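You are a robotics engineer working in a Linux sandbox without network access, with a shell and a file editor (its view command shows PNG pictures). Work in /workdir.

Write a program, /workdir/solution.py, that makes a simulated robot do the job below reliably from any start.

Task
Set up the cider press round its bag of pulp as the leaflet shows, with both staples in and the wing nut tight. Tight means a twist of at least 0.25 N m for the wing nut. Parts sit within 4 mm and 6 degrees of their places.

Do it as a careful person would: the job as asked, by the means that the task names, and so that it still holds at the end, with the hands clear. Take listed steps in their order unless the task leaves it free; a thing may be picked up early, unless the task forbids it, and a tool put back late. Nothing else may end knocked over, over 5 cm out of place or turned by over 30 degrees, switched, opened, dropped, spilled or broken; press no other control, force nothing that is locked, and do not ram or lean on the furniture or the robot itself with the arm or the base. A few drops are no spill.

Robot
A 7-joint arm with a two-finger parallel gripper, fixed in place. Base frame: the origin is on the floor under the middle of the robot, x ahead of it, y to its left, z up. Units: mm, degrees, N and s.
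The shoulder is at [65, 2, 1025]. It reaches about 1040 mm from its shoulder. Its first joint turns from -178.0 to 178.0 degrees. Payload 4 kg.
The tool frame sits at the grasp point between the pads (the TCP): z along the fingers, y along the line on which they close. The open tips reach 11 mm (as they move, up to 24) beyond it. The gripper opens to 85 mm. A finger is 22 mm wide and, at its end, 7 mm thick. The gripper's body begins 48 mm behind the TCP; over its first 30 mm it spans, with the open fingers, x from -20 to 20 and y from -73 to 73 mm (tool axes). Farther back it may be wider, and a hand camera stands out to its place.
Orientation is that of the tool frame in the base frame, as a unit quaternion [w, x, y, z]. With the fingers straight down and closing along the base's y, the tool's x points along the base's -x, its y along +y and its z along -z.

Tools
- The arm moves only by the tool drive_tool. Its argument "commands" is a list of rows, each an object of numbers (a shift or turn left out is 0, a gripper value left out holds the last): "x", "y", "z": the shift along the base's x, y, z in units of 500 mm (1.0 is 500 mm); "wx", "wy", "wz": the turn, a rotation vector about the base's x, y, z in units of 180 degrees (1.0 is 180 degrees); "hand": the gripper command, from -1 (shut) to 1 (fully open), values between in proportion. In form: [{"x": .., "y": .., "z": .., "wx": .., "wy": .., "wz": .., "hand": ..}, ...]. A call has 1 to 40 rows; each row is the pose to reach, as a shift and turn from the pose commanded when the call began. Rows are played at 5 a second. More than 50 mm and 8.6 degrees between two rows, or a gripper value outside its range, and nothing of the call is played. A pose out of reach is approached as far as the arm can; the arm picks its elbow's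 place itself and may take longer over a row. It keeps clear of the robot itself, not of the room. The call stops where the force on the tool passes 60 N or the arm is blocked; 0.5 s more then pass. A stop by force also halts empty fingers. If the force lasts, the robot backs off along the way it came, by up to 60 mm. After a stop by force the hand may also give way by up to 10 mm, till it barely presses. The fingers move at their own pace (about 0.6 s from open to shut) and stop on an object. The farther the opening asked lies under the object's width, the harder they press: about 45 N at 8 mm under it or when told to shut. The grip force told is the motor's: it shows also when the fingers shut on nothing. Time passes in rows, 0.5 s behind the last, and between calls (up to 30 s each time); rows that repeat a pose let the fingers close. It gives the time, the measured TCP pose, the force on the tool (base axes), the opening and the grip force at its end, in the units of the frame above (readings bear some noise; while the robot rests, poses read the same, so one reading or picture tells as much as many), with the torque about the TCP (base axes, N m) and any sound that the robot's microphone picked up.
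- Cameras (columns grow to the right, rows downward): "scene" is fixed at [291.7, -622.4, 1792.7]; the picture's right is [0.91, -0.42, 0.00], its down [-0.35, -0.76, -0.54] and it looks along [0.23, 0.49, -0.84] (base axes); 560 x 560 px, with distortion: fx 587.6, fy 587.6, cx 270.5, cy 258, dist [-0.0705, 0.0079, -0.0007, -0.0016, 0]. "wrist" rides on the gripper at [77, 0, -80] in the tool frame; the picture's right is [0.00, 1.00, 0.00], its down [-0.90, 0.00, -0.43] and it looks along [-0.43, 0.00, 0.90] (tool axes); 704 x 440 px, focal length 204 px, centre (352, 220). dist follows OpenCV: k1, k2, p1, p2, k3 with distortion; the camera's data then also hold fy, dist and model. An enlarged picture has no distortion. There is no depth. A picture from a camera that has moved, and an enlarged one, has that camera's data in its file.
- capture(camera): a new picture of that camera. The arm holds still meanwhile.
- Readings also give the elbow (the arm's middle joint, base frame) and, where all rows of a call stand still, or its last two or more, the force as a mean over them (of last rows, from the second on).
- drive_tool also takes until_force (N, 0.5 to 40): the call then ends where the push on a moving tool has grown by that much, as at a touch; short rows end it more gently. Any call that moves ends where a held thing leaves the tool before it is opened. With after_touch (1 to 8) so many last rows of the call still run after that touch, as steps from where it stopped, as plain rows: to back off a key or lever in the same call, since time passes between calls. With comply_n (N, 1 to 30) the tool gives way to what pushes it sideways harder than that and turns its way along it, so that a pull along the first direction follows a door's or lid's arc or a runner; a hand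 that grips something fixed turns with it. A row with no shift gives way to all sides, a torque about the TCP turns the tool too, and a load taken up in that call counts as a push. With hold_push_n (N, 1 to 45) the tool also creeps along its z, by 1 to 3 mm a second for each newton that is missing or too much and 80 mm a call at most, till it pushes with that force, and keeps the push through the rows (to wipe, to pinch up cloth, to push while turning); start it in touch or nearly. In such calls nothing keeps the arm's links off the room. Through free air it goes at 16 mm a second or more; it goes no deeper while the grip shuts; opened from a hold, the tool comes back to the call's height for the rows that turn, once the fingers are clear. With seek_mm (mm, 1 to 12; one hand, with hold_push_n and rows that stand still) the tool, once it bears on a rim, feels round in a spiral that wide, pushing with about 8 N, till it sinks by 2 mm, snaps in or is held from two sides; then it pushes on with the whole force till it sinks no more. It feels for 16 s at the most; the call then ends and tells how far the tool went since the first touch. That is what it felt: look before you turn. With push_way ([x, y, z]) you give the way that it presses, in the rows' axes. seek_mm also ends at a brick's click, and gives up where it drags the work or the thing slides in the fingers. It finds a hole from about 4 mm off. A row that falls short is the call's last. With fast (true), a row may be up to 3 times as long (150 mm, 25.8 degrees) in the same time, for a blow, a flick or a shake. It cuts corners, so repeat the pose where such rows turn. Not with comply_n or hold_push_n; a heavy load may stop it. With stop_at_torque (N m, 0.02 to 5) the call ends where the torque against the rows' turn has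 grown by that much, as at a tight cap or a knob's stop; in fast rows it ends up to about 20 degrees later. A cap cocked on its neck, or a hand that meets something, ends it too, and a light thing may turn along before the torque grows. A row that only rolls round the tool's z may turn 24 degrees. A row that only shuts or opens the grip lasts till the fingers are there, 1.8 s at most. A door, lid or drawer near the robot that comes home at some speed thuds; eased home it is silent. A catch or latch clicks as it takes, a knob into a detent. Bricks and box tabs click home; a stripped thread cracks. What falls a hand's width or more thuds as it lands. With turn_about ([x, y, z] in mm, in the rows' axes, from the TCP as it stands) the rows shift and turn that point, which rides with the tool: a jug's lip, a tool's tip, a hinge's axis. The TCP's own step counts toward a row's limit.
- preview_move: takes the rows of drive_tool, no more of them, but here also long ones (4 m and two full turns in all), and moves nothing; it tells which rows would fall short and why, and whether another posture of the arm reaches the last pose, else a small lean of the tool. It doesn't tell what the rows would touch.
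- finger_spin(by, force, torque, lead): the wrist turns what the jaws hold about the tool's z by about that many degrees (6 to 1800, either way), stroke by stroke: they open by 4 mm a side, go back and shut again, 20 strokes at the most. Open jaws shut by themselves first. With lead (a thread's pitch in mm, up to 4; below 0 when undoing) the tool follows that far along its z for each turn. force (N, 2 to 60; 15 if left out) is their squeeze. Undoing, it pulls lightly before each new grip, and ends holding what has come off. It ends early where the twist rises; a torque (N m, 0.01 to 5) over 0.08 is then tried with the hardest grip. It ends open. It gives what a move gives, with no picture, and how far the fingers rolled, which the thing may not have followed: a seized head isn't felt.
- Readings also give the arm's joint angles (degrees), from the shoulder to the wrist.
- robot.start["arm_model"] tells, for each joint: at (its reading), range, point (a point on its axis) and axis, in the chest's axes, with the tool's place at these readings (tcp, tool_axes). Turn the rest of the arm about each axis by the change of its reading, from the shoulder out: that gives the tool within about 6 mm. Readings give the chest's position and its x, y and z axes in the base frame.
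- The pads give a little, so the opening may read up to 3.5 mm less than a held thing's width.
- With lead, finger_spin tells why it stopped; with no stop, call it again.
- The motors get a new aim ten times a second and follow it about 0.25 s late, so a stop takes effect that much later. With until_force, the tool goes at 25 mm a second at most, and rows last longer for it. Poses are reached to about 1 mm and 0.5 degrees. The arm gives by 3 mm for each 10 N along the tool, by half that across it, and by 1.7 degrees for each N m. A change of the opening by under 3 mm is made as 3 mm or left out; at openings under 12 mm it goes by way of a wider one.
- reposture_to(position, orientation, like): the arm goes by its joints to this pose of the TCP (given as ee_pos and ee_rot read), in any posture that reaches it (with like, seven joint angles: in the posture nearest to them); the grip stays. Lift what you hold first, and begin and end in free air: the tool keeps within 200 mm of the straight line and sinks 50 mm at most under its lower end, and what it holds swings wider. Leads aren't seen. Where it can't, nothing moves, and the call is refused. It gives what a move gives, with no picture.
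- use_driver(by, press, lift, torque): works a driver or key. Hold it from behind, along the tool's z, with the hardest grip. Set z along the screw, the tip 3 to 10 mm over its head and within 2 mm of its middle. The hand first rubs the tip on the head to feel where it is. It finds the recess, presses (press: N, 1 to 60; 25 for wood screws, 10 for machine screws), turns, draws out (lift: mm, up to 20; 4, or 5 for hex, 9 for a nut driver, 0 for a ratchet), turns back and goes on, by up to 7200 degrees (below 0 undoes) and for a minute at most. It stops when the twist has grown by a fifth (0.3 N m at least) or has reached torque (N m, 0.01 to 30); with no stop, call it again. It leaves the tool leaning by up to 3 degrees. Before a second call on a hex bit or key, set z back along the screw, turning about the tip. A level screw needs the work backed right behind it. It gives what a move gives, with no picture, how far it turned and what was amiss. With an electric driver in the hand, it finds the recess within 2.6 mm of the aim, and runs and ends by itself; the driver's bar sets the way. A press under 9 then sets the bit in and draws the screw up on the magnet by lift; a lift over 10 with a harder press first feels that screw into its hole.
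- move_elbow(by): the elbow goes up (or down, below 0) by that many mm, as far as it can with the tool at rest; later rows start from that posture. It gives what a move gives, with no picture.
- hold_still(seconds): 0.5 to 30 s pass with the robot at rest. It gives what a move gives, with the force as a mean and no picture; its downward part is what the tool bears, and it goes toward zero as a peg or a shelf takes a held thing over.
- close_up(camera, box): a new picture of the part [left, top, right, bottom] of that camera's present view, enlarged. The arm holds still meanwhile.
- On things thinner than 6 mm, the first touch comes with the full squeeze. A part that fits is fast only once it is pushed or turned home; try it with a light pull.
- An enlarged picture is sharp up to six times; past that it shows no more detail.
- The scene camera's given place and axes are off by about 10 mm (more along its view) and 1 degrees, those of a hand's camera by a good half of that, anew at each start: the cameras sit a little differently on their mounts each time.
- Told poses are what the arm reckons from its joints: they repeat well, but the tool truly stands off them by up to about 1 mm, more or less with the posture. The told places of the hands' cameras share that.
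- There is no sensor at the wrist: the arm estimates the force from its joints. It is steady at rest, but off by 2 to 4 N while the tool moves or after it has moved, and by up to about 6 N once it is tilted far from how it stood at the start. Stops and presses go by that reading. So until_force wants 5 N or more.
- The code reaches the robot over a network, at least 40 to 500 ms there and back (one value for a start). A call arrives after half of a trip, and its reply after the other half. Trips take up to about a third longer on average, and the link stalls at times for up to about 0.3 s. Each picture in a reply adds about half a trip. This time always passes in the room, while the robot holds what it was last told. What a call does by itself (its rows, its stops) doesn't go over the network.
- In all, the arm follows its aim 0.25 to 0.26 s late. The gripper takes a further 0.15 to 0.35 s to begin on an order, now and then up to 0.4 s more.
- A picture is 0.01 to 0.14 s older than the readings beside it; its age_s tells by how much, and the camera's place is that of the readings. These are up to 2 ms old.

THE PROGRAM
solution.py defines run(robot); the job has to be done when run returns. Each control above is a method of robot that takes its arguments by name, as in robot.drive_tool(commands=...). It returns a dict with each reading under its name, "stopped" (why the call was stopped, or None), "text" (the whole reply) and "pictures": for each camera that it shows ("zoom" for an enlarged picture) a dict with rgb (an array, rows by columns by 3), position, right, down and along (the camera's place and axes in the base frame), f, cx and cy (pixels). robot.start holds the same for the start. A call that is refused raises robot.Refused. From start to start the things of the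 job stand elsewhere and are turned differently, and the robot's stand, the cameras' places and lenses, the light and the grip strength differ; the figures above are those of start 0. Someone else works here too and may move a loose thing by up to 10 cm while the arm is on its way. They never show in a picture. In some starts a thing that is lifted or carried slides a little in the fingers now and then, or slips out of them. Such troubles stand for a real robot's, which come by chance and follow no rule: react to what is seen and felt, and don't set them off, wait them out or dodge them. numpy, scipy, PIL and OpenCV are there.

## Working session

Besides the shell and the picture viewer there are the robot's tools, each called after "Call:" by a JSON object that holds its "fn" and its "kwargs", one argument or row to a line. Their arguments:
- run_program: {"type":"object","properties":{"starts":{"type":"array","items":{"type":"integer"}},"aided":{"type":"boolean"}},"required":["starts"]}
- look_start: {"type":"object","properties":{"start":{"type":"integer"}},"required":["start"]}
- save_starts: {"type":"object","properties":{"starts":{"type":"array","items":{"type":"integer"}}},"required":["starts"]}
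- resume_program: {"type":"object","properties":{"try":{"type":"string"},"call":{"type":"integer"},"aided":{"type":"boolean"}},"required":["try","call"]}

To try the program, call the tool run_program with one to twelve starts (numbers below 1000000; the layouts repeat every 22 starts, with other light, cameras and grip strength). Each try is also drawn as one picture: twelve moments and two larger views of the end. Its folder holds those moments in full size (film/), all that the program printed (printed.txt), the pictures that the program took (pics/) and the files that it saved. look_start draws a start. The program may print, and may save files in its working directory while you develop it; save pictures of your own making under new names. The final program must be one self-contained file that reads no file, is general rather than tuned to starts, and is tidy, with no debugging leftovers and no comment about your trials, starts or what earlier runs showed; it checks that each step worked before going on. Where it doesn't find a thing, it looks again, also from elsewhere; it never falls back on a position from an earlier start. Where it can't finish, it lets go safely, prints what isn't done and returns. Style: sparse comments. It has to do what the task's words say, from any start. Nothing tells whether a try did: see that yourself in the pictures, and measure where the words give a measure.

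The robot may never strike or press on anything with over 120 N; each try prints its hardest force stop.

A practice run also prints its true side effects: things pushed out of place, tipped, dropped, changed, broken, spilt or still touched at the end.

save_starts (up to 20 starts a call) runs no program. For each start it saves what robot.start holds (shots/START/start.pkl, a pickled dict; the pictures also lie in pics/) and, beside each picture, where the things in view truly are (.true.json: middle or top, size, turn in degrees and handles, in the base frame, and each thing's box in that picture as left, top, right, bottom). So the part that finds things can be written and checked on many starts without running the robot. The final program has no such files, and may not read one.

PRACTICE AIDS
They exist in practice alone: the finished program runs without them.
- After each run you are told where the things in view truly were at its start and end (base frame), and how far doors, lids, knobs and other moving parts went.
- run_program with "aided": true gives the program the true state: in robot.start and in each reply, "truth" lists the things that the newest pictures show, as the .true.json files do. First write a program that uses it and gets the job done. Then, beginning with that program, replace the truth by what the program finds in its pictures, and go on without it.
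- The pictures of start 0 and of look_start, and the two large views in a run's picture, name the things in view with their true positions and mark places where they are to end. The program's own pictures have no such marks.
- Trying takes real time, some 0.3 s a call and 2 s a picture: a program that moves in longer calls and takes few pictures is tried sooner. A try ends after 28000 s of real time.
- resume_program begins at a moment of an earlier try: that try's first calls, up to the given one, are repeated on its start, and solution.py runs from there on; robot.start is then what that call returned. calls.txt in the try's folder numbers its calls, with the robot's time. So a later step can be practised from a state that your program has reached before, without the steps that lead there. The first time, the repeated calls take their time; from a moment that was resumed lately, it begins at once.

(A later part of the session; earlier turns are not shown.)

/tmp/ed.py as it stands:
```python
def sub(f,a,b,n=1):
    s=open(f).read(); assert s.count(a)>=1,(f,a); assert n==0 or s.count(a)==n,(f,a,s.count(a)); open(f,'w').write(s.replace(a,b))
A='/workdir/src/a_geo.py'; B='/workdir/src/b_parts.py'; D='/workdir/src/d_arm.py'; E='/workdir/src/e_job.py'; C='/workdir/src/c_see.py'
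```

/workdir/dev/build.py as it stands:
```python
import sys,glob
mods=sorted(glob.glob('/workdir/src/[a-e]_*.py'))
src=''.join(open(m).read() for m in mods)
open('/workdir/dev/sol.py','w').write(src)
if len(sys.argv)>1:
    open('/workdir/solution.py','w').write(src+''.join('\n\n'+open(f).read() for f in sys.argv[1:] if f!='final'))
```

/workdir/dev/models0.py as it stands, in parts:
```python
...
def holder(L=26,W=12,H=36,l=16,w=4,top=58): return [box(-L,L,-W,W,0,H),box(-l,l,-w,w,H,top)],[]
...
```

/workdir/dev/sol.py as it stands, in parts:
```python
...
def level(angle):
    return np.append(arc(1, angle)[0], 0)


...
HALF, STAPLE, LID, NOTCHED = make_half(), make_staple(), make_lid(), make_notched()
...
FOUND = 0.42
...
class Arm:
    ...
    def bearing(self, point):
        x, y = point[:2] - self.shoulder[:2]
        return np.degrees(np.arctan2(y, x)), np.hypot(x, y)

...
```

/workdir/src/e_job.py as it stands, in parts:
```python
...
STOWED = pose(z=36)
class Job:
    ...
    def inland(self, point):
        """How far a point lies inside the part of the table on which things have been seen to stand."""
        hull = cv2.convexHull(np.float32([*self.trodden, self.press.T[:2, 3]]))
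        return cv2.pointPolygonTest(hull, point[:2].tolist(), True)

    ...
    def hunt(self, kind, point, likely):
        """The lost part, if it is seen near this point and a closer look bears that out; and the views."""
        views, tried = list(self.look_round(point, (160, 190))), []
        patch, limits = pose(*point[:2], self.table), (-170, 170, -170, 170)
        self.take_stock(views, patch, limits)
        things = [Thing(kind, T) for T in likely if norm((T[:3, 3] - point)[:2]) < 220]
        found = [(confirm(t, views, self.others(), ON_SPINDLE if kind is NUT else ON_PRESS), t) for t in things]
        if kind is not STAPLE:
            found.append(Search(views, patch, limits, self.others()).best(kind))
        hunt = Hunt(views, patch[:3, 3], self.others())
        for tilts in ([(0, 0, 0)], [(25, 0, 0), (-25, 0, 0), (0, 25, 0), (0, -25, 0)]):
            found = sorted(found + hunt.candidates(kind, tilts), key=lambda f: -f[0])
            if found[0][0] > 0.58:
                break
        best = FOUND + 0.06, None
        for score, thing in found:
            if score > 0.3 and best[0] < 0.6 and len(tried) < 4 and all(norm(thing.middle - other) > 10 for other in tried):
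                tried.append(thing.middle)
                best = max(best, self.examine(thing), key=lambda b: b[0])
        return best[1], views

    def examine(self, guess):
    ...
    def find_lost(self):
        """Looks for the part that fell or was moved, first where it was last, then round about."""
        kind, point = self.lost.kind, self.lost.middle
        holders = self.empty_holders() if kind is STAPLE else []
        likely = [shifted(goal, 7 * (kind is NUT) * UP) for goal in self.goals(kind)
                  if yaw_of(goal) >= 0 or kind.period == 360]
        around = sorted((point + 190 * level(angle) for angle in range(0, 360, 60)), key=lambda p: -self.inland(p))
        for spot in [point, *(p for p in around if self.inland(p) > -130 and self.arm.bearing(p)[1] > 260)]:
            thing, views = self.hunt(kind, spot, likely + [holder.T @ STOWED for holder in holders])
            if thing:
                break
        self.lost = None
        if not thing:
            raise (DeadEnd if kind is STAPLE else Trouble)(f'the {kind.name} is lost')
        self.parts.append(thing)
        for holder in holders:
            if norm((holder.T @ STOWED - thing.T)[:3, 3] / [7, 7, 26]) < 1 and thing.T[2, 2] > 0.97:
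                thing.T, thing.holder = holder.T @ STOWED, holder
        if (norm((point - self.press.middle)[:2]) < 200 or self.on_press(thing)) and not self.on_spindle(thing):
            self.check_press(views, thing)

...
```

```bash
cd /workdir; cat > /tmp/e1.py <<'EOF'
exec(open('/tmp/ed.py').read())
sub(E, '''        """The lost part, if it is seen near this point and a closer look bears that out; and the views."""
''', '''        """What looks most like the lost part near this point: its score from close by, the part and the views."""
''')
sub(E, '''        best = FOUND + 0.06, None
''', '''        best = 0, None
''')
sub(E, '''        return best[1], views
''', '''        return *best, views
''')
sub(E, '''        around = sorted((point + 190 * level(angle) for angle in range(0, 360, 60)), key=lambda p: -self.inland(p))
        for spot in [point, *(p for p in around if self.inland(p) > -130 and self.arm.bearing(p)[1] > 260)]:
            thing, views = self.hunt(kind, spot, likely + [holder.T @ STOWED for holder in holders])
            if thing:
                break
        self.lost = None
        if not thing:
''', '''        likely += [holder.T @ STOWED for holder in holders]
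        spots, best = [point], (FOUND + 0.06, None, [])
        for radius, step in ((190, 60), (380, 40)):
            ring = sorted((point + radius * level(angle) for angle in range(0, 360, step)), key=self.inland, reverse=True)
            spots += [p for p in ring if self.inland(p) > -130 and 260 < self.arm.bearing(p)[1] < 900]
        for spot in spots:
            best = score, thing, views = max(best, self.hunt(kind, spot, likely), key=lambda b: b[0])
            if thing and (kind is not STAPLE or score > 0.55):
                break
        self.lost = None
        if not thing:
''')
EOF
python3 /tmp/e1.py; cd dev; cat rimdrill.py; python3 build.py hook.py rimdrill.py; sed -n 455,600p ../src/e_job.py
```

```text
_DONE = set(); _play0 = Arm.play
def _play(a, poses, gap=None, **options):
    j = _JOB[0]
    if not j.held or j.held.kind is not STAPLE or options or gap is not None or len(j.placed(STAPLE)) in _DONE:
        return _play0(a, poses, gap, **options)
    rng = np.random.default_rng(int(j.press.T[0, 3] * 1000) % 100000 + len(j.placed(STAPLE)))
    want = rng.uniform(96, 122)
    rs = [norm((T - j.press.T)[:2, 3]) for T in [a.T] + poses]
    k = next((k for k in range(len(poses)) if rs[k] > want >= rs[k + 1]), None)
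    if k is None:
        return _play0(a, poses)
    _DONE.add(len(j.placed(STAPLE)))
    A = ([a.T] + poses)[k]; T = shifted(poses[k], (A - poses[k])[:3, 3] * (want - rs[k + 1]) / (rs[k] - rs[k + 1]))
    _play0(a, poses[:k] + [T] * 2); _play0(a, [a.T] * 4, 22)
    print('!! INJECT staple at', apply(inv(j.press.T), a.T[:3, 3]).round())
    a.stopped = 'the held thing left the tool'; return a.stopped
Arm.play = _play
_todo0 = Job.to_do
Job.to_do = lambda s: [k for k in _todo0(s) if k in (HALF, STAPLE)]
_run1 = run
def run(robot):
    _DONE.clear(); _run1(robot)
        """A slow move that ends at a touch; tells whether it did."""
        stopped = self.arm.move(*goals, step=step, turn=3, until_force=force)
        self.check_hold()
        if 'blocked' in (stopped or ''):
            raise Trouble('the arm is blocked')
        return bool(stopped)

    def check_hold(self):
        if self.held:
            thing, thing.T = self.held, self.arm.T @ inv(self.grip.T)
            if self.arm.gap < 0.4 * self.grip.width or 'left the tool' in (self.arm.stopped or ''):
                self.held = None
                self.lose(thing)
                raise Trouble(f'the {thing.kind.name} left the fingers')

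    # ---- choosing what to take and where to

    def plan(self, thing, goals, square=False):
        grips = [grip for grip in grips_of(thing) if not square or grip.cost == 0]
        return plan(self.arm, thing, grips, goals, self.others(thing), self.table, self.faults)

    def goals(self, kind):
        taken = [t.place for t in self.placed(kind)]
        turns = range(0, 360, 30 if kind in (PLATE, NUT) else kind.period)
        free = [place for k, place in enumerate(kind.places) if k not in taken]
        return [self.press.T @ place @ pose(yaw=turn) for place in free for turn in turns]

    def rests(self, thing, lie, count=5):
        """Free poses in which the part can lie that way, among the spots where parts have been seen to stand."""
        kind, others = thing.kind, self.others(thing)
        if kind is STAPLE and lie == 0:
            return [(holder.T @ STOWED @ pose(yaw=yaw), 0, 0) for holder in self.empty_holders() for yaw in (0, 180)]
        azimuth, spots = self.arm.bearing(self.press.T[:3, 3])[0], []
        column = np.linspace([0, 0, 10], [0, 0, 130], 7)
        for radius, turn in itertools.product(range(400, 680, 25), range(-66, 67, 3)):
            spot = pose(*(self.arm.shoulder + radius * level(azimuth + turn))[:2], self.table)
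            inside = self.inland(spot[:3, 3])
            if inside > 0:
                spots.append((norm(spot[:2, 3] - thing.middle[:2]) / 1000 + abs(radius - 540) / 300
                              - gap_between(column, spot, others, 85) / 20 - min(inside, 40) / 40, spot))
        apart = []
        for cost, spot in sorted(spots, key=lambda s: s[0]):
            if all(norm(spot - other) > 65 for _, other in apart):
                apart.append((cost, spot))
        lean = kind.righting if lie == 0 or kind is STAPLE else 0
        rests = [(spot @ pose(yaw=yaw) @ kind.rests[lie], cost - apart[0][0], lean)
                 for cost, spot in apart[:count] for yaw in range(0, 360, 30 if kind is STAPLE else 45)]
        return [rest for rest in rests if gap_between(kind.shape.skin, rest[0], others) > 8]

    def next_move(self, thing):
        """The best way to bring a part on: to its place if it is upright, else to a better way of lying."""
        goals = [(rest, cost + 2 * REGRIP_COST * (lie > 0), lean) for lie in range(thing.lie)
                 for rest, cost, lean in self.rests(thing, lie)]
        if thing.lie == 0:
            ways = [(norm(apply(goal, thing.kind.shape.middle) - thing.middle), goal) for goal in self.goals(thing.kind)]
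            goals = [(goal, min(way - min(w for w, _ in ways), 60) / 120, 0) for way, goal in ways]
        return self.plan(thing, goals, square=thing.kind is NUT and thing.lie == 0)

    def relay(self, thing):
        """A move to a rest from which the part is easier to take."""
        before, rests = thing.T, []
        for rest, cost, lean in self.rests(thing, thing.lie, 25):
            thing.T = rest
            if len(rests) < 16 and (onward := self.next_move(thing)[0]) < (np.inf if thing.lie else 3.5):
                rests.append((rest, cost + onward / 3, lean))
        thing.T = before
        cost, grip, rest = self.plan(thing, rests)
        return cost / 4 + REGRIP_COST, grip, rest

    def choose(self, kind):
        """The grip (None if there is none), the goal, the part, and whether the goal is its place or a rest on the way."""
        above = [t for t in self.parts if self.on_press(t) and STEPS.index(t.kind) > STEPS.index(kind)]
        if above and kind is not STAPLE:
            thing = max(above, key=lambda t: t.middle[2])
            thing.place = None
            cost, grip, rest = self.plan(thing, self.rests(thing, 0))
            options = [(cost, grip, rest, thing, False)]
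        else:
            things = [t for t in self.loose(kind) if self.on_press(t)] or self.loose(kind)
            options = [(*self.next_move(t), t, t.lie == 0) for t in things]
            if all(cost > (REGRIP_COST if final else 1e3) for cost, *_, final in options):
                options += [(*self.relay(t), t, False) for t in things if not (t.holder or self.on_spindle(t))]
        if not options:
            raise Trouble(f'no {kind.name} is in sight')
        return min(options, key=lambda o: o[0])[1:]

    # ---- taking and setting down

    def nudge(self, thing):
        """Pushes a part that cannot be gripped where it lies toward free room, with the shut fingers."""
        arm, others, skin, pushes = self.arm, self.others(thing), thing.kind.shape.skin, []
        azimuth, height = arm.bearing(thing.middle)[0], thing.kind.bottom(thing.T)
        points = apply(thing.T, skin) - thing.middle
        for way in map(level, range(0, 360, 20)):
            rooms = [min(gap_between(skin, shifted(thing.T, far * way + up * UP), others, 45) for up in (2, 16, 30))
                     for far in (0, 15, 35, 60)]
            end = thing.middle + 60 * way
            if min(rooms) < min(rooms[0], 3) - 1 or self.inland(end) < min(self.inland(thing.middle), 0):
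                continue
            line = points[abs(points @ np.cross(UP, way)) < 12]
            for sideways, inward, twist in itertools.product((0, 30, -30), (0, -25, -35, -45, 25), range(-90, 90, 45)):
                R = arm.from_polar(azimuth, 0, 0, sideways, inward, twist)[:3, :3]
                overhang = max(0, R[:, 2] @ way / R[2, 2]) * (line[:, 2] - line[:, 2].min())
                T = frame(R, thing.middle + way * ((line @ way - overhang).min() - 18) - fingertip(0) * R[:, 2])
                T = shifted(T, (2.5 - off_table(T, 0, height)) * UP)
                cost = abs(arm.bearing(end)[1] - 540) / 4 - rooms[-1] + np.hypot(sideways, inward) / 4
                pushes.append((cost + strain(arm, T) + strain(arm, shifted(T, 75 * way)), T, way))
        for cost, T, way in sorted(pushes, key=lambda p: p[0]):
            way_in = np.outer((0, 20, 45, 80), -T[:3, 2])
            if (cost < np.inf and room_for_hand(arm, T, 0, [thing], way_in) > 1.5
                    and room_for_hand(arm, T, 0, others, [*way_in, *np.outer((25, 50, 75), way)]) > 3):
                break
        else:
            raise DeadEnd(f'the {thing.kind.name} is out of reach')
        self.travel(arm.pulled_in(shifted(T, way_in[-1])), gap=0)
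        self.lose(thing)
        if not self.ease(T) or norm((T - arm.T)[:3, 3]) < 3:
            self.ease(shifted(arm.T, 75 * way), force=12)
        self.go(shifted(arm.T, 4 * UP - 6 * way), arm.pulled_in(shifted(arm.T, way_in[-1])), step=12)

    def grasp(self, thing, grip):
        """Brings the fingers round the part, looking twice on the way, and shuts them."""
        arm, mark = self.arm, thing.holder or thing
        freedom = ON_TABLE if self.lies_flat(mark) else MEASURED
        for near in (False, True):
            view, before = self.look(mark.bounds(15 if near else 40)), mark.middle
            if confirm(mark, [view], self.others(mark, thing), freedom) < FOUND or near and norm(mark.middle - before) > 6:
                raise Moved(f'the {thing.kind.name} is not where it was')
            if thing.holder:
                thing.T = mark.T @ STOWED @ pose(yaw=180 * (thing.T[:3, 0] @ mark.T[:3, 0] < 0))
            T = thing.T @ grip.T
            if not near:
                self.go(arm.pulled_in(shifted(T, -70 * T[:3, 2])))
            if norm((T - arm.T)[:3, 3]) > 1.2 and self.ease(T, force=10) and norm((T - arm.T)[:3, 3]) > 3:
                raise Trouble(f'the fingers met something by the {thing.kind.name}')
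        if abs(arm.fingers(0) - grip.width + 1) > 5:
            raise Trouble(f'the fingers did not close on the {thing.kind.name}')

    def take(self, thing, grip):
        arm, T, self.grip = self.arm, thing.T @ grip.T, grip
        self.travel(arm.pulled_in(shifted(T, -95 * T[:3, 2])), gap=grip.opening)
        try:
            self.grasp(thing, grip)
        except Trouble as trouble:
            self.faults[grip.family] += not isinstance(trouble, Moved)
            self.lose(thing)
```

Call:
{"fn": "run_program", "kwargs": {
  "starts": [145,14,21,5,8,11]
}}

```text
start 145: the program ran to its end; ended at 810 s after 336 calls; force stops 0; side effects: none; picture: runs/036_start145/film.png
truly, at the start (base frame, mm): basket half middle [707.0, -194.0, 791.0], turned -72.0 degrees; locking staple middle [497.0, -230.0, 772.0], turned -90.0 degrees; half lid middle [547.0, -342.0, 757.0], turned -77.0 degrees; notched block middle [532.0, 245.0, 753.0], turned 129.0 degrees; plain block middle [642.0, 280.0, 752.0], turned -95.0 degrees; basket half middle [705.0, 62.0, 791.0], turned 59.0 degrees; locking staple middle [497.0, 130.0, 772.0], turned -90.0 degrees; half lid middle [566.0, -499.0, 757.0], turned 167.0 degrees; notched block middle [538.0, 374.0, 753.0], turned -7.0 degrees; plain block middle [719.0, 214.0, 752.0], turned -46.0 degrees; pressure plate middle [743.0, -337.0, 751.0], turned -121.0 degrees; wing nut middle [798.0, -519.0, 758.0], turned 146.0 degrees
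truly, at the end (base frame, mm): basket half middle [616.0, -91.0, 823.0], turned -90.0 degrees; locking staple middle [516.0, -293.0, 756.0], turned -93.0 degrees; half lid middle [547.0, -344.0, 757.0], turned -76.0 degrees; notched block middle [532.0, 245.0, 753.0], turned 129.0 degrees; plain block middle [642.0, 280.0, 752.0], turned -95.0 degrees; basket half middle [615.0, -10.0, 823.0], turned 90.0 degrees; locking staple middle [524.0, -51.0, 870.0], turned 92.0 degrees; half lid middle [566.0, -499.0, 757.0], turned 167.0 degrees; notched block middle [538.0, 374.0, 753.0], turned -7.0 degrees; plain block middle [719.0, 214.0, 752.0], turned -46.0 degrees; pressure plate middle [743.0, -337.0, 751.0], turned -121.0 degrees; wing nut middle [798.0, -519.0, 758.0], turned 146.0 degrees; leaflet middle [931.0, 147.0, 873.0], turned -92.0 degrees
#70 staple left the fingers; #303 staple is not where it was; #334 staple is out of reach; #336 Stopped: the staple is out of reach. Not fitted: [4 troubles]

start 14: the program ran to its end; ended at 1502 s after 570 calls; force stops 0; side effects: none; picture: runs/036_start14/film.png
truly, at the start (base frame, mm): basket half middle [632.0, 485.0, 791.0], turned 26.0 degrees; locking staple middle [408.0, 224.0, 772.0], turned -45.0 degrees; half lid middle [542.0, 224.0, 757.0], turned -75.0 degrees; notched block middle [373.0, 597.0, 753.0], turned -115.0 degrees; plain block middle [90.0, 479.0, 752.0], turned 134.0 degrees; basket half middle [59.0, 698.0, 791.0], turned -152.0 degrees; locking staple middle [153.0, 479.0, 772.0], turned -45.0 degrees; half lid middle [590.0, 50.0, 757.0], turned -86.0 degrees; notched block middle [202.0, 808.0, 753.0], turned 156.0 degrees; plain block middle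 [214.0, 554.0, 752.0], turned -64.0 degrees; pressure plate middle [653.0, 290.0, 751.0], turned 136.0 degrees; wing nut middle [694.0, 148.0, 758.0], turned -15.0 degrees
truly, at the end (base frame, mm): basket half middle [393.0, 406.0, 823.0], turned -45.0 degrees; locking staple middle [408.0, 224.0, 772.0], turned -45.0 degrees; half lid middle [542.0, 224.0, 757.0], turned -75.0 degrees; notched block middle [373.0, 597.0, 753.0], turned -115.0 degrees; plain block middle [90.0, 479.0, 752.0], turned 134.0 degrees; basket half middle [336.0, 465.0, 823.0], turned 135.0 degrees; locking staple middle [60.0, 622.0, 766.0], turned 119.0 degrees; half lid middle [590.0, 50.0, 757.0], turned -86.0 degrees; notched block middle [202.0, 808.0, 753.0], turned 156.0 degrees; plain block middle [214.0, 554.0, 752.0], turned -64.0 degrees; pressure plate middle [653.0, 290.0, 751.0], turned 136.0 degrees; wing nut middle [694.0, 148.0, 758.0], turned -15.0 degrees; leaflet middle [400.0, 831.0, 873.0], turned -45.0 degrees
#69 staple left the fingers; #96 arm was stopped on its way (stopped in row 21: t; #266 !! TROUBLE a move was refused (it found no way t; #266 !! TROUBLE a move was refused (it found no way t; #274 arm fell short of its goal; #455 !! TROUBLE a move was refused (it found no way t; #564 staple is out of reach; #566 Stopped: the staple is out of reach. Not fitted: [10 troubles]

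start 21: the program ran to its end; ended at 1705 s after 642 calls; force stops 0; side effects: none; picture: runs/036_start21/film.png
truly, at the start (base frame, mm): basket half middle [715.0, -41.0, 791.0], turned -118.0 degrees; locking staple middle [447.0, -80.0, 772.0], turned -90.0 degrees; half lid middle [405.0, 114.0, 757.0], turned -159.0 degrees; notched block middle [416.0, 500.0, 753.0], turned 100.0 degrees; plain block middle [508.0, 451.0, 752.0], turned -82.0 degrees; basket half middle [641.0, 260.0, 791.0], turned -100.0 degrees; locking staple middle [447.0, 280.0, 772.0], turned -90.0 degrees; half lid middle [491.0, -281.0, 757.0], turned 19.0 degrees; notched block middle [490.0, 325.0, 753.0], turned -85.0 degrees; plain block middle [580.0, 462.0, 752.0], turned 82.0 degrees; pressure plate middle [675.0, -217.0, 751.0], turned 149.0 degrees; wing nut middle [665.0, -338.0, 758.0], turned -144.0 degrees
truly, at the end (base frame, mm): basket half middle [565.0, 59.0, 823.0], turned -90.0 degrees; locking staple middle [475.0, 99.0, 870.0], turned 89.0 degrees; half lid middle [405.0, 114.0, 757.0], turned -158.0 degrees; notched block middle [416.0, 500.0, 753.0], turned 100.0 degrees; plain block middle [508.0, 451.0, 752.0], turned -82.0 degrees; basket half middle [565.0, 140.0, 823.0], turned 91.0 degrees; locking staple middle [464.0, 121.0, 789.0], turned -101.0 degrees; half lid middle [491.0, -281.0, 757.0], turned 19.0 degrees; notched block middle [490.0, 325.0, 753.0], turned -85.0 degrees; plain block middle [580.0, 462.0, 752.0], turned 82.0 degrees; pressure plate middle [675.0, -217.0, 751.0], turned 149.0 degrees; wing nut middle [665.0, -338.0, 758.0], turned -144.0 degrees
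#69 staple left the fingers; #82 arm was stopped on its way (stopped in row 21: t; #311 staple left the fingers; #640 staple is out of reach; #642 Stopped: the staple is out of reach. Not fitted: [5 troubles]

start 5: the program ran to its end; ended at 362 s after 138 calls; force stops 0; side effects: none; picture: runs/036_start5/film.png
truly, at the start (base frame, mm): basket half middle [582.0, -248.0, 791.0], turned 92.0 degrees; locking staple middle [447.0, -280.0, 772.0], turned -90.0 degrees; half lid middle [558.0, -353.0, 757.0], turned -82.0 degrees; notched block middle [401.0, 81.0, 753.0], turned 76.0 degrees; plain block middle [542.0, 237.0, 752.0], turned -98.0 degrees; basket half middle [614.0, 50.0, 791.0], turned 73.0 degrees; locking staple middle [447.0, 80.0, 772.0], turned -90.0 degrees; half lid middle [514.0, -540.0, 757.0], turned 31.0 degrees; notched block middle [449.0, 301.0, 753.0], turned 86.0 degrees; plain block middle [633.0, 321.0, 752.0], turned 23.0 degrees; pressure plate middle [641.0, -467.0, 751.0], turned 56.0 degrees; wing nut middle [695.0, -604.0, 758.0], turned 42.0 degrees
truly, at the end (base frame, mm): basket half middle [565.0, -142.0, 823.0], turned -89.0 degrees; locking staple middle [477.0, -72.0, 788.0], turned -119.0 degrees; half lid middle [558.0, -353.0, 757.0], turned -82.0 degrees; notched block middle [401.0, 81.0, 753.0], turned 76.0 degrees; plain block middle [542.0, 237.0, 752.0], turned -98.0 degrees; basket half middle [566.0, -60.0, 823.0], turned 90.0 degrees; locking staple middle [447.0, 80.0, 772.0], turned -90.0 degrees; half lid middle [514.0, -540.0, 757.0], turned 31.0 degrees; notched block middle [449.0, 301.0, 753.0], turned 86.0 degrees; plain block middle [633.0, 321.0, 752.0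], turned 23.0 degrees; pressure plate middle [641.0, -467.0, 751.0], turned 56.0 degrees; wing nut middle [695.0, -604.0, 758.0], turned 42.0 degrees
#71 staple left the fingers; #136 staple is out of reach; #138 Stopped: the staple is out of reach. Not fitted: [3 troubles]

start 8: the program ran to its end; ended at 756 s after 309 calls; force stops 0; side effects: none; picture: runs/036_start8/film.png
truly, at the start (base frame, mm): basket half middle [639.0, -114.0, 791.0], turned -91.0 degrees; locking staple middle [447.0, -130.0, 772.0], turned -90.0 degrees; half lid middle [740.0, 99.0, 757.0], turned 60.0 degrees; notched block middle [464.0, 353.0, 753.0], turned -85.0 degrees; plain block middle [638.0, 420.0, 752.0], turned 147.0 degrees; basket half middle [416.0, 71.0, 791.0], turned 160.0 degrees; locking staple middle [447.0, 230.0, 772.0], turned -90.0 degrees; half lid middle [464.0, -367.0, 757.0], turned -99.0 degrees; notched block middle [569.0, 283.0, 753.0], turned -109.0 degrees; plain block middle [682.0, 234.0, 752.0], turned 170.0 degrees; pressure plate middle [509.0, -241.0, 751.0], turned 165.0 degrees; wing nut middle [744.0, -224.0, 758.0], turned -149.0 degrees
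truly, at the end (base frame, mm): 
#69 staple left the fingers; #306 staple is out of reach; #309 Stopped: the staple is out of reach. Not fitted: [3 troubles]

start 11: the program ran to its end; ended at 2164 s after 817 calls; force stops 0; side effects: none; picture: runs/036_start11/film.png
truly, at the start (base frame, mm): basket half middle [696.0, -223.0, 791.0], turned 168.0 degrees; locking staple middle [447.0, -130.0, 772.0], turned -90.0 degrees; half lid middle [715.0, -15.0, 757.0], turned 51.0 degrees; notched block middle [485.0, 270.0, 753.0], turned 87.0 degrees; plain block middle [704.0, 371.0, 752.0], turned -91.0 degrees; basket half middle [668.0, 220.0, 791.0], turned -118.0 degrees; locking staple middle [447.0, 230.0, 772.0], turned -90.0 degrees; half lid middle [517.0, -429.0, 757.0], turned 1.0 degrees; notched block middle [533.0, 491.0, 753.0], turned -105.0 degrees; plain block middle [638.0, 399.0, 752.0], turned -98.0 degrees; pressure plate middle [419.0, -247.0, 751.0], turned -95.0 degrees; wing nut middle [595.0, -442.0, 758.0], turned -85.0 degrees
truly, at the end (base frame, mm): basket half middle [565.0, 9.0, 823.0], turned -90.0 degrees; locking staple middle [475.0, 50.0, 870.0], turned 89.0 degrees; half lid middle [715.0, -15.0, 757.0], turned 51.0 degrees; notched block middle [486.0, 270.0, 753.0], turned 87.0 degrees; plain block middle [704.0, 371.0, 752.0], turned -91.0 degrees; basket half middle [565.0, 90.0, 823.0], turned 90.0 degrees; locking staple middle [433.0, 101.0, 756.0], turned 173.0 degrees; half lid middle [517.0, -429.0, 757.0], turned 1.0 degrees; notched block middle [533.0, 491.0, 753.0], turned -105.0 degrees; plain block middle [638.0, 399.0, 752.0], turned -98.0 degrees; pressure plate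 middle [419.0, -247.0, 751.0], turned -95.0 degrees; wing nut middle [595.0, -442.0, 758.0], turned -85.0 degrees; leaflet middle [940.0, 212.0, 873.0], turned -99.0 degrees
#70 staple left the fingers; #92 staple left the fingers; #133 staple left the fingers; #161 staple left the fingers; #456 fingers did not close on the staple; #666 staple is not where it was; #814 staple is out of reach; #817 Stopped: the staple is out of reach. Not fitted: [8 troubles]
```

```bash
cd /workdir/dev; cat st.sh; for s in 145 11; do echo == $s; ./st.sh 036_start$s 60 900 | cut -c1-200 | tail -42; done
```

```text
#!/bin/bash
awk -v a=${2:-0} -v b=${3:-9999} '/^#/{n=substr($1,2)+0} n>=a&&n<=b&&/^(!!|   hunt|   plan staple)/{print n, $0} n>=a&&n<=b&&/^#.*(nudge\/ease|set_aside\/ease|set_aside\/lower|grasp n4)/{print}' /workdir/runs/$1/log.txt | grep -v "held thing left\|cost inf" | sed -e 's/!! TROUBLE the /! /' -e 's/array//g' -e 's/  */ /g' -e 's/\[ /[/g' -e 's/\.0\b//g' -e 's/\. / /g' -e 's/\.\]/]/g' -e 's/ F\[.* gap/ gap/' -e 's/ gf .*//' -e 's/work.advance.//' | awk '/plan staple/{last=$0; next} {if(last)print last; last=""; print}' | cut -c1-${W:-175}
== 145
60 plan staple [497.6 -229.6 772.3] cost 1.07 (([0 , 0 , 29.3]), 26, ([-27.7, 494.1, 805.4, 0 , -0.1, -62.4]), ([-6.1, 468 , 903.6, 0 , -0.1, -84 ])) 0.1s
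#66 t143 take/grasp n4 p[497.5 -231.5 805.3] gap 8
70 !! INJECT staple at [-92 -66 213]
70 ! staple left the fingers
78 hunt staple 0.39 [571 0 884] lie 0; 0.37 [557 -31 900] lie 0; 0.30 [615 -125 865] lie 1 3s TRUE []
78 hunt staple 0.36 [578 2 878] lie 0; 0.34 [578 2 877] lie 0; 0.34 [576 3 884] lie 0 9s TRUE []
110 hunt staple 0.53 [665 -138 765] lie 0; 0.30 [614 -115 861] lie 0; 0.30 [632 -122 855] lie 1 3s TRUE []
110 hunt staple 0.46 [659 -141 770] lie 0; 0.46 [659 -141 770] lie 0; 0.42 [855 -67 766] lie 0 9s TRUE []
141 hunt staple 0.41 [504 123 800] lie 0; 0.39 [510 113 801] lie 1; 0.32 [659 12 872] lie 1 3s TRUE []
141 hunt staple 0.42 [690 -51 901] lie 0; 0.36 [688 -50 905] lie 0; 0.35 [684 -24 879] lie 0 8s TRUE []
171 hunt staple 0.39 [514 -303 764] lie 0; 0.32 [528 -293 746] lie 1; 0.32 [500 -323 762] lie 0 2s TRUE []
171 hunt staple 0.53 [517 -290 771] lie 0; 0.52 [517 -295 768] lie 0; 0.48 [517 -284 770] lie 0 8s TRUE []
205 hunt staple 0.34 [531 -67 895] lie 0; 0.27 [540 -75 882] lie 0; 0.25 [414 18 741] lie 1 2s TRUE []
205 hunt staple 0.51 [425 -18 770] lie 0; 0.51 [426 -48 772] lie 0; 0.51 [426 -48 772] lie 0 8s TRUE []
245 hunt staple 0.47 [515 -287 771] lie 0; 0.23 [551 -169 768] lie 0; 0.23 [412 -221 746] lie 1 2s TRUE []
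245 hunt staple 0.50 [515 -285 771] lie 0; 0.50 [515 -285 771] lie 0; 0.48 [515 -296 773] lie 0 8s TRUE []
272 hunt staple 0.45 [682 6 872] lie 0; 0.45 [847 71 753] lie 1; 0.40 [688 3 873] lie 0 3s TRUE []
272 hunt staple 0.33 [737 175 765] lie 0; 0.32 [735 177 765] lie 0; 0.27 [690 20 870] lie 1 8s TRUE []
285 plan staple [498.1 130.6 772.6] cost 1.08 (([0 , 0 , 29.3]), 26, ([16.6, 457.1, 805.7, -0 , -0.1, 73.3]), ([-6.1, 468 , 903.6, 0.1, -0.1, -84 ])) 0.2s
#291 t675 take/grasp n4 p[498.4 129.9 806.2] gap 8
301 plan staple [845.9 75 747.9] cost 24.78 (([-19.1, 16.7, -3.8]), 62, ([5.5, 773 , 767.2, 1 , -24.3, -7.1]), ([-19.8, 659.3, 766.9, -4 , -22.2, -10.2])) 0.8s
303 ! staple is not where it was
311 hunt staple 0.39 [845 -34 750] lie 1; 0.30 [733 192 768] lie 1; 0.25 [725 -47 802] lie 0 3s TRUE []
311 hunt staple 0.75 [830 100 766] lie 0; 0.74 [830 100 766] lie 0; 0.68 [843 -36 749] lie 1 8s TRUE []
334 plan staple [666.2 -296.9 744.4] cost 32.54 (([4.5, 24.4, 26.7]), 50, ([-27.6, 649.8, 768.8, 37.6, -33 , 34.8]), ([15.2, 478.6, 803.1, 27.7, 34.6, -21.6])) 0.1s
334 ! staple is out of reach
== 11
347 hunt staple 0.38 [536 -382 762] lie 0; 0.38 [506 -356 771] lie 0; 0.18 [520 -359 756] lie 1 2s TRUE []
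347 hunt staple 0.28 [543 -394 769] lie 0; 0.19 [455 -134 796] lie 0; 0.08 [512 -380 748] lie 1 8s TRUE []
367 hunt staple 0.38 [707 33 767] lie 0; 0.31 [701 39 752] lie 1; 0.20 [701 46 758] lie 1 3s TRUE []
367 hunt staple 0.36 [747 5 779] lie 0; 0.34 [693 42 779] lie 0; 0.34 [751 -4 764] lie 0 10s TRUE []
399 hunt staple 0.45 [635 -1 884] lie 0; 0.44 [615 -1 888] lie 0; 0.41 [637 1 872] lie 0 2s TRUE []
399 hunt staple 0.55 [615 1 875] lie 1; 0.43 [615 -9 868] lie 1; 0.39 [601 -44 818] lie 0 8s TRUE []
431 hunt staple 0.41 [654 378 775] lie 0; 0.30 [639 342 765] lie 0; 0.29 [640 342 765] lie 0 2s TRUE []
431 hunt staple 0.43 [653 371 775] lie 0; 0.18 [666 416 753] lie 1; 0.02 [640 372 744] lie 1 8s TRUE []
443 hunt staple 0.23 [525 460 770] lie 1; 0.05 [531 461 748] lie 1; 0.00 [550 490 758] lie 0 2s TRUE []
443 hunt staple 0.33 [537 454 765] lie 0; 0.19 [529 457 742] lie 1; 0.13 [552 505 761] lie 0 8s TRUE []
449 plan staple [501 249.3 758.5] cost 10.17 (([-17.3, 0 , 20.6]), 26, ([29.9, 515.3, 786.9, 19.7, 2.5, 59.9]), ([32.5, 460.2, 795.6, -55.1, 35.3, -122.7])) 0.6s
#456 t1208 take/grasp n4 p[502.8 254.2 788.6] gap 0
456 ! fingers did not close on the staple
464 hunt staple 0.43 [611 125 890] lie 0; 0.35 [588 125 869] lie 1; 0.30 [591 150 775] lie 0 3s TRUE []
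464 hunt staple 0.35 [585 126 878] lie 1; 0.34 [587 126 869] lie 1; 0.33 [561 138 868] lie 1 8s TRUE []
497 hunt staple 0.34 [611 9 874] lie 0; 0.31 [592 148 779] lie 0; 0.31 [606 -11 860] lie 1 3s TRUE []
497 hunt staple 0.36 [578 -20 853] lie 1; 0.33 [579 144 786] lie 0; 0.33 [605 2 867] lie 0 10s TRUE []
530 hunt staple 0.36 [563 135 860] lie 0; 0.33 [561 126 872] lie 1; 0.33 [573 126 873] lie 1 3s TRUE []
530 hunt staple 0.37 [574 133 874] lie 0; 0.37 [578 129 869] lie 1; 0.36 [582 136 865] lie 0 8s TRUE []
563 hunt staple 0.39 [512 301 766] lie 0; 0.28 [508 314 776] lie 0; 0.12 [470 305 791] lie 0 2s TRUE []
563 hunt staple 0.39 [509 310 774] lie 0; 0.22 [490 281 787] lie 0; 0.20 [489 276 796] lie 0 8s TRUE []
581 hunt staple 0.42 [486 20 892] lie 1; 0.39 [519 -12 876] lie 1; 0.39 [506 1 870] lie 1 3s TRUE []
581 hunt staple 0.47 [436 102 766] lie 0; 0.47 [436 102 766] lie 0; 0.46 [376 -28 768] lie 0 9s TRUE []
619 hunt staple 0.22 [351 306 744] lie 1; 0.13 [305 284 769] lie 0; 0.09 [362 347 742] lie 1 2s TRUE []
619 hunt staple 0.26 [321 309 750] lie 1; 0.24 [350 475 747] lie 1; 0.22 [287 277 762] lie 0 9s TRUE []
625 hunt staple 0.39 [607 -16 878] lie 1; 0.37 [617 -12 793] lie 0; 0.35 [467 -119 763] lie 0 3s TRUE []
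625 hunt staple 0.42 [616 -14 888] lie 0; 0.39 [596 -26 880] lie 0; 0.39 [603 -17 865] lie 1 8s TRUE []
658 hunt staple 0.38 [693 50 742] lie 1; 0.34 [689 28 767] lie 0; 0.32 [660 60 862] lie 1 3s TRUE []
658 hunt staple 0.43 [807 52 767] lie 0; 0.33 [653 22 873] lie 0; 0.32 [807 59 770] lie 0 9s TRUE []
664 plan staple [813.7 52 766.8] cost 3.62 (([1.3, 0 , 29.3]), 26, ([4.2, 744.8, 797.9, -4.5, -19.7, 77 ]), ([4.7, 598.1, 902.6, 4.4, -0.4, 85.3])) 0.1s
666 ! staple is not where it was
674 hunt staple 0.33 [703 28 776] lie 0; 0.32 [701 40 743] lie 1; 0.29 [701 38 751] lie 1 3s TRUE []
674 hunt staple 0.29 [698 37 759] lie 1; 0.29 [699 37 757] lie 1; 0.28 [697 38 755] lie 1 8s TRUE []
699 hunt staple 0.41 [525 1 859] lie 0; 0.31 [499 24 890] lie 0; 0.30 [562 -26 848] lie 1 3s TRUE []
699 hunt staple 0.38 [628 -26 788] lie 0; 0.38 [628 -27 788] lie 0; 0.32 [620 17 867] lie 0 10s TRUE []
731 hunt staple 0.37 [626 102 880] lie 1; 0.34 [593 128 859] lie 1; 0.33 [601 119 869] lie 1 2s TRUE []
731 hunt staple 0.40 [600 121 871] lie 1; 0.38 [626 100 880] lie 1; 0.37 [635 75 882] lie 0 7s TRUE []
764 hunt staple 0.41 [640 16 881] lie 0; 0.39 [640 12 898] lie 0; 0.35 [600 -16 857] lie 1 3s TRUE []
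764 hunt staple 0.40 [600 -15 868] lie 1; 0.39 [632 7 874] lie 1; 0.38 [600 -20 876] lie 1 8s TRUE []
796 hunt staple 0.59 [869 277 746] lie 1; 0.54 [856 195 749] lie 1; 0.53 [865 252 748] lie 1 2s TRUE []
814 plan staple [548.6 -252.2 743.2] cost 10.65 (([0 , 21.8, 25.5]), 50, ([-24.5, 537.2, 765 , -36.4, -16.6, -65.5]), ([-17.5, 429.7, 800.8, -15.1, 47.6, 17.5])) 0.1s
814 ! staple is out of reach
```

```bash
cd /workdir; sed -n 1,143p src/e_job.py; sed -n 74,86p src/b_parts.py; sed -n 43,60p src/b_parts.py
```

```text
# ---------------------------------------------------------------- choosing a grip

MOST_LEAN = 68


class Grip:
    """The tool's pose in a thing's frame, with the width held and the opening to come with."""

    def __init__(self, T, width, cost, family):
        self.T, self.width, self.cost, self.family, self.opening = T, width, cost, family, width + 18


def grips_of(thing):
    """Grips from above, tilted about the closing line and, for far things, rolled out of it."""
    up, lie = thing.T[2, :3], thing.lie
    floor = (thing.kind.shape.corners @ up).min()
    rolls = (0, 8, -8, 16, -16) if thing.kind in (NOTCHED, PLAIN, NUT) or lie else (0,)
    for k, (at, axis, width, cost) in enumerate(thing.kind.grips):
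        slant = abs(up @ axis)
        if slant > 0.55:
            continue
        above = unit(up - (up @ axis) * axis)
        at = at + above * max(0, floor + 9.5 + slant * (width / 2 + 12) - at @ up) / (above @ up)
        for y, tilt, roll in itertools.product((axis, -axis), range(-56, 57, 8), rolls):
            z = rotation(tilt * y) @ -above
            R = np.array([np.cross(y, z), y, z]).T @ rotation([roll, 0, 0])
            lean = np.radians(abs(tilt))
            tip = at + above * (8.5 * np.sin(lean) + 7.5 * (np.cos(lean) - 1) + abs(roll) / 8)
            yield Grip(frame(R, tip - (fingertip(width) - 7.5) * R[:, 2]), width,
                       cost + abs(tilt) / 10 + abs(roll) / 2, (thing.kind, lie, k))


def crowding(gap, wanted):
    return np.inf if gap < 0.2 else 3 * max(0, 1 - gap / wanted) ** 2 + 3 * max(0, 1 - gap)


def room_for_forearm(arm, poses, things):
    return gap_between(np.vstack([arm.forearm(T) for T in poses]), np.eye(4), things, 85) - 55


def room_for_hand(arm, T, opening, things, shifts):
    """The least gap between these things and the arm, with the tool at these shifts from this pose."""
    skin = hand_shape(round(opening)).skin
    return min(room_for_forearm(arm, [shifted(T, -back * T[:3, 2]) for back in (0, 45, 90)], things),
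               *(gap_between(skin, shifted(T, shift), things, 12) for shift in shifts))


def off_table(T, gap, table):
    return apply(T, hand_shape(round(gap)).corners)[:, 2].min() - table


def room_to_let_go(arm, T, width, others, table):
    if not all(arm.posture(shifted(T, up * UP)) for up in (0, 60)):
        return -np.inf
    return min(room_for_hand(arm, T, width + 7, others, np.outer((0, 20, 45, 80), UP)),
               4 * off_table(T, width + 7, table))


def leaning(kind, goal, grip, limit, table):
    """The goal, tipped as far as the hand needs to stay off the table, and by how much; None past the limit."""
    way = goal[:3, :3] @ grip.T[:3, 2]
    for lean in range(0, limit + 1, 5):
        if angle_between(way, -UP) - lean < MOST_LEAN:
            tipped = turned(goal, lean * unit(np.cross(UP, way)), apply(goal, kind.shape.middle))
            tipped = kind.grounded(tipped, kind.bottom(goal)) if lean else goal
            if off_table(tipped @ grip.T, grip.width + 7, table) > (3 if lean < limit else 0.2):
                return tipped, lean


def strain(arm, T):
    """The cost of holding the tool like this: it grows near the joints' limits and as the wrist gets straight."""
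    if (joints := arm.posture(T)) is None:
        return np.inf
    bend, roll, pitch, twist = joints[3:]
    if bend > 124 or pitch < 8:
        return np.inf
    return 0.4 * (twist / 165) ** 4 + 2 * (roll / 90) ** 2 + 2 * ramp(pitch, 35, 8) + 2 * ramp(bend, 112, 124)


def cost_of_taking(arm, thing, grip, others, table):
    """Also chooses how far the fingers open."""
    T, costs = thing.T @ grip.T, {}
    way_in = np.outer((0, 20, 45, 80), -T[:3, 2])
    for side, cost in ((9, 0), (5, 0.5), (2.5, 2)):
        opening = min(grip.width + 2 * side, 84)
        cost += crowding(off_table(T, opening, table), 2)
        for things, shifts, wanted in (([thing], way_in, 3), (others, [*way_in, way_in[-1] + 90 * UP], 10)):
            cost += crowding(room_for_hand(arm, T, opening, things, shifts), wanted) if cost < np.inf else 0
        costs[opening] = cost
        if cost < 2 - side / 6:
            break
    grip.opening = min(costs, key=costs.get)
    return costs[grip.opening]


def plan(arm, thing, grips, goals, others, table, faults):
    """The cheapest grip that takes the thing to one of the goals (pose, cost, lean allowed): cost, grip and goal.
    Faults counts how often each family of grips has gone wrong."""
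    best, kind = (np.inf, None, None), thing.kind
    for grip in sorted(grips, key=lambda g: g.cost):
        T = thing.T @ grip.T
        start = grip.cost + strain(arm, T) + 3 * faults[grip.family] ** 2
        if start > best[0] - 0.2 or start == np.inf or off_table(T, grip.width + 5, table) < 0:
            continue
        if not arm.posture(shifted(T, (60 if kind is HALF else 35) * UP)):
            continue
        ends, tippings = [], {}
        for goal, cost, limit in goals:
            if (lie := (*goal[2].round(3), limit)) not in tippings:
                tipped = leaning(kind, goal, grip, limit, table)
                tippings[lie] = tipped and (inv(goal) @ tipped[0], tipped[1])
            if tippings[lie]:
                goal, lean = goal @ tippings[lie][0], tippings[lie][1]
                ends.append((cost + lean / 5 + strain(arm, goal @ grip.T), goal))
        ends.sort(key=lambda e: e[0])
        if ends and start + ends[0][0] < best[0]:
            start += cost_of_taking(arm, thing, grip, others, table)
            for cost, goal in ends:
                if start + cost < best[0] - 0.2:
                    cost += crowding(room_to_let_go(arm, goal @ grip.T, grip.width, others, table), 7)
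                    best = min(best, (start + cost, grip, goal), key=lambda o: o[0])
    return best


def way_out(thing, others):
    """The level shift that the thing needs before it can rise clear of its neighbours."""
    def room(shift, heights):
        return min(gap_between(thing.kind.shape.skin, shifted(thing.T, shift + up * UP), others, 8) for up in heights)

    options = [np.zeros(3)] + [far * level(angle) for far in (10, 22, 40) for angle in range(0, 360, 30)]
    least = min(room(options[0], [2]), 3) - 1
    for wanted in (3, 1, -1):
        for shift in options:
            if room(shift, (10, 20, 35, 55, 75, 90)) > wanted and min(room(shift * part, [3]) for part in (0.5, 1)) > least:
                return shift
    return options[0]


# ---------------------------------------------------------------- the job

STEPS = HALF, HALF, STAPLE, STAPLE, LID, LID, NOTCHED, NOTCHED, PLAIN, PLAIN, PLATE, NUT


def make_staple():
    corners = (13, 19, 0), (-13, 19, 90), (-13, 3, 180), (13, 3, 270)
    head = prism(np.vstack([arc(3, a + np.arange(0, 91, 30), x, z) for x, z, a in corners]), -4, 4)[:, :, [0, 2, 1]]
    legs = [drum(3, -29.6, 0.5, x, n=12) for x in (11, -11)]
    grips = [((0, 0, 12), (0, 1, 0), 8, 0), ((0, 0, 15), (1, 0, 0), 32, 4), ((0, 0, -20), (1, 0, 0), 28, 7)]
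    grips += [((x, 0, -3.8), (0, 0, 1), 52, 6 + abs(x) / 3) for x in (0, 11, -11)]
    grips += [((0, y, 15), (1, 0, 0), 32, 9) for y in (8, -8)]
    return Kind('staple', Shape([head, *legs], step=1.5), [('steel', [head], 16)], 180, grips,
                [pose(x, 0, BASKET_TOP, 90) for x in (-90, 90)], entry=38, tipped=[(90, 0, 0)], righting=60)




def make_press():
    guide = box(81.5, 90, -8, 8, TRAY_FLOOR, 41)
    guide[1, [0, 3], 0] = 85
    rim = band(104, 108.6, TRAY_FLOOR, 46, np.arange(0, 361, 10))
    spout = box(-134.5, -108.6, -13.8, 13.8, 26.5, 36.5)
    feet = round_about([box(108, 131.5, -13.6, 13.6, 0, 4.7)], 0, 120, 240)
    bag = [drum(62, TRAY_FLOOR, 40, top=64.5), drum(64.5, 40, 72, top=66), drum(66, 72, 108, top=65),
           drum(65, 108, BAG_TOP, top=60.1)]
    solids = [drum(108.6, 26.5, TRAY_FLOOR, n=36), *rim, spout, *feet, *bag,
              drum(7.8, BAG_TOP, 214, n=24), drum(7.8, 214, SPINDLE_TOP, n=24, top=5.3),
              *round_about([drum(7.25, 4.7, 11.1, x=120, n=6)], 0, 120, 240),
              *round_about([guide], 40, 90, 140, 220, 270, 320),
              *round_about([box(68, 86, -1.1, 1.1, TRAY_FLOOR, 40)], 0, 180)]
    return Kind('press', Shape(solids), [('red', rim, 18), ('red', rim + feet + [spout], 30), ('wood', bag[2:], 10)])
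```

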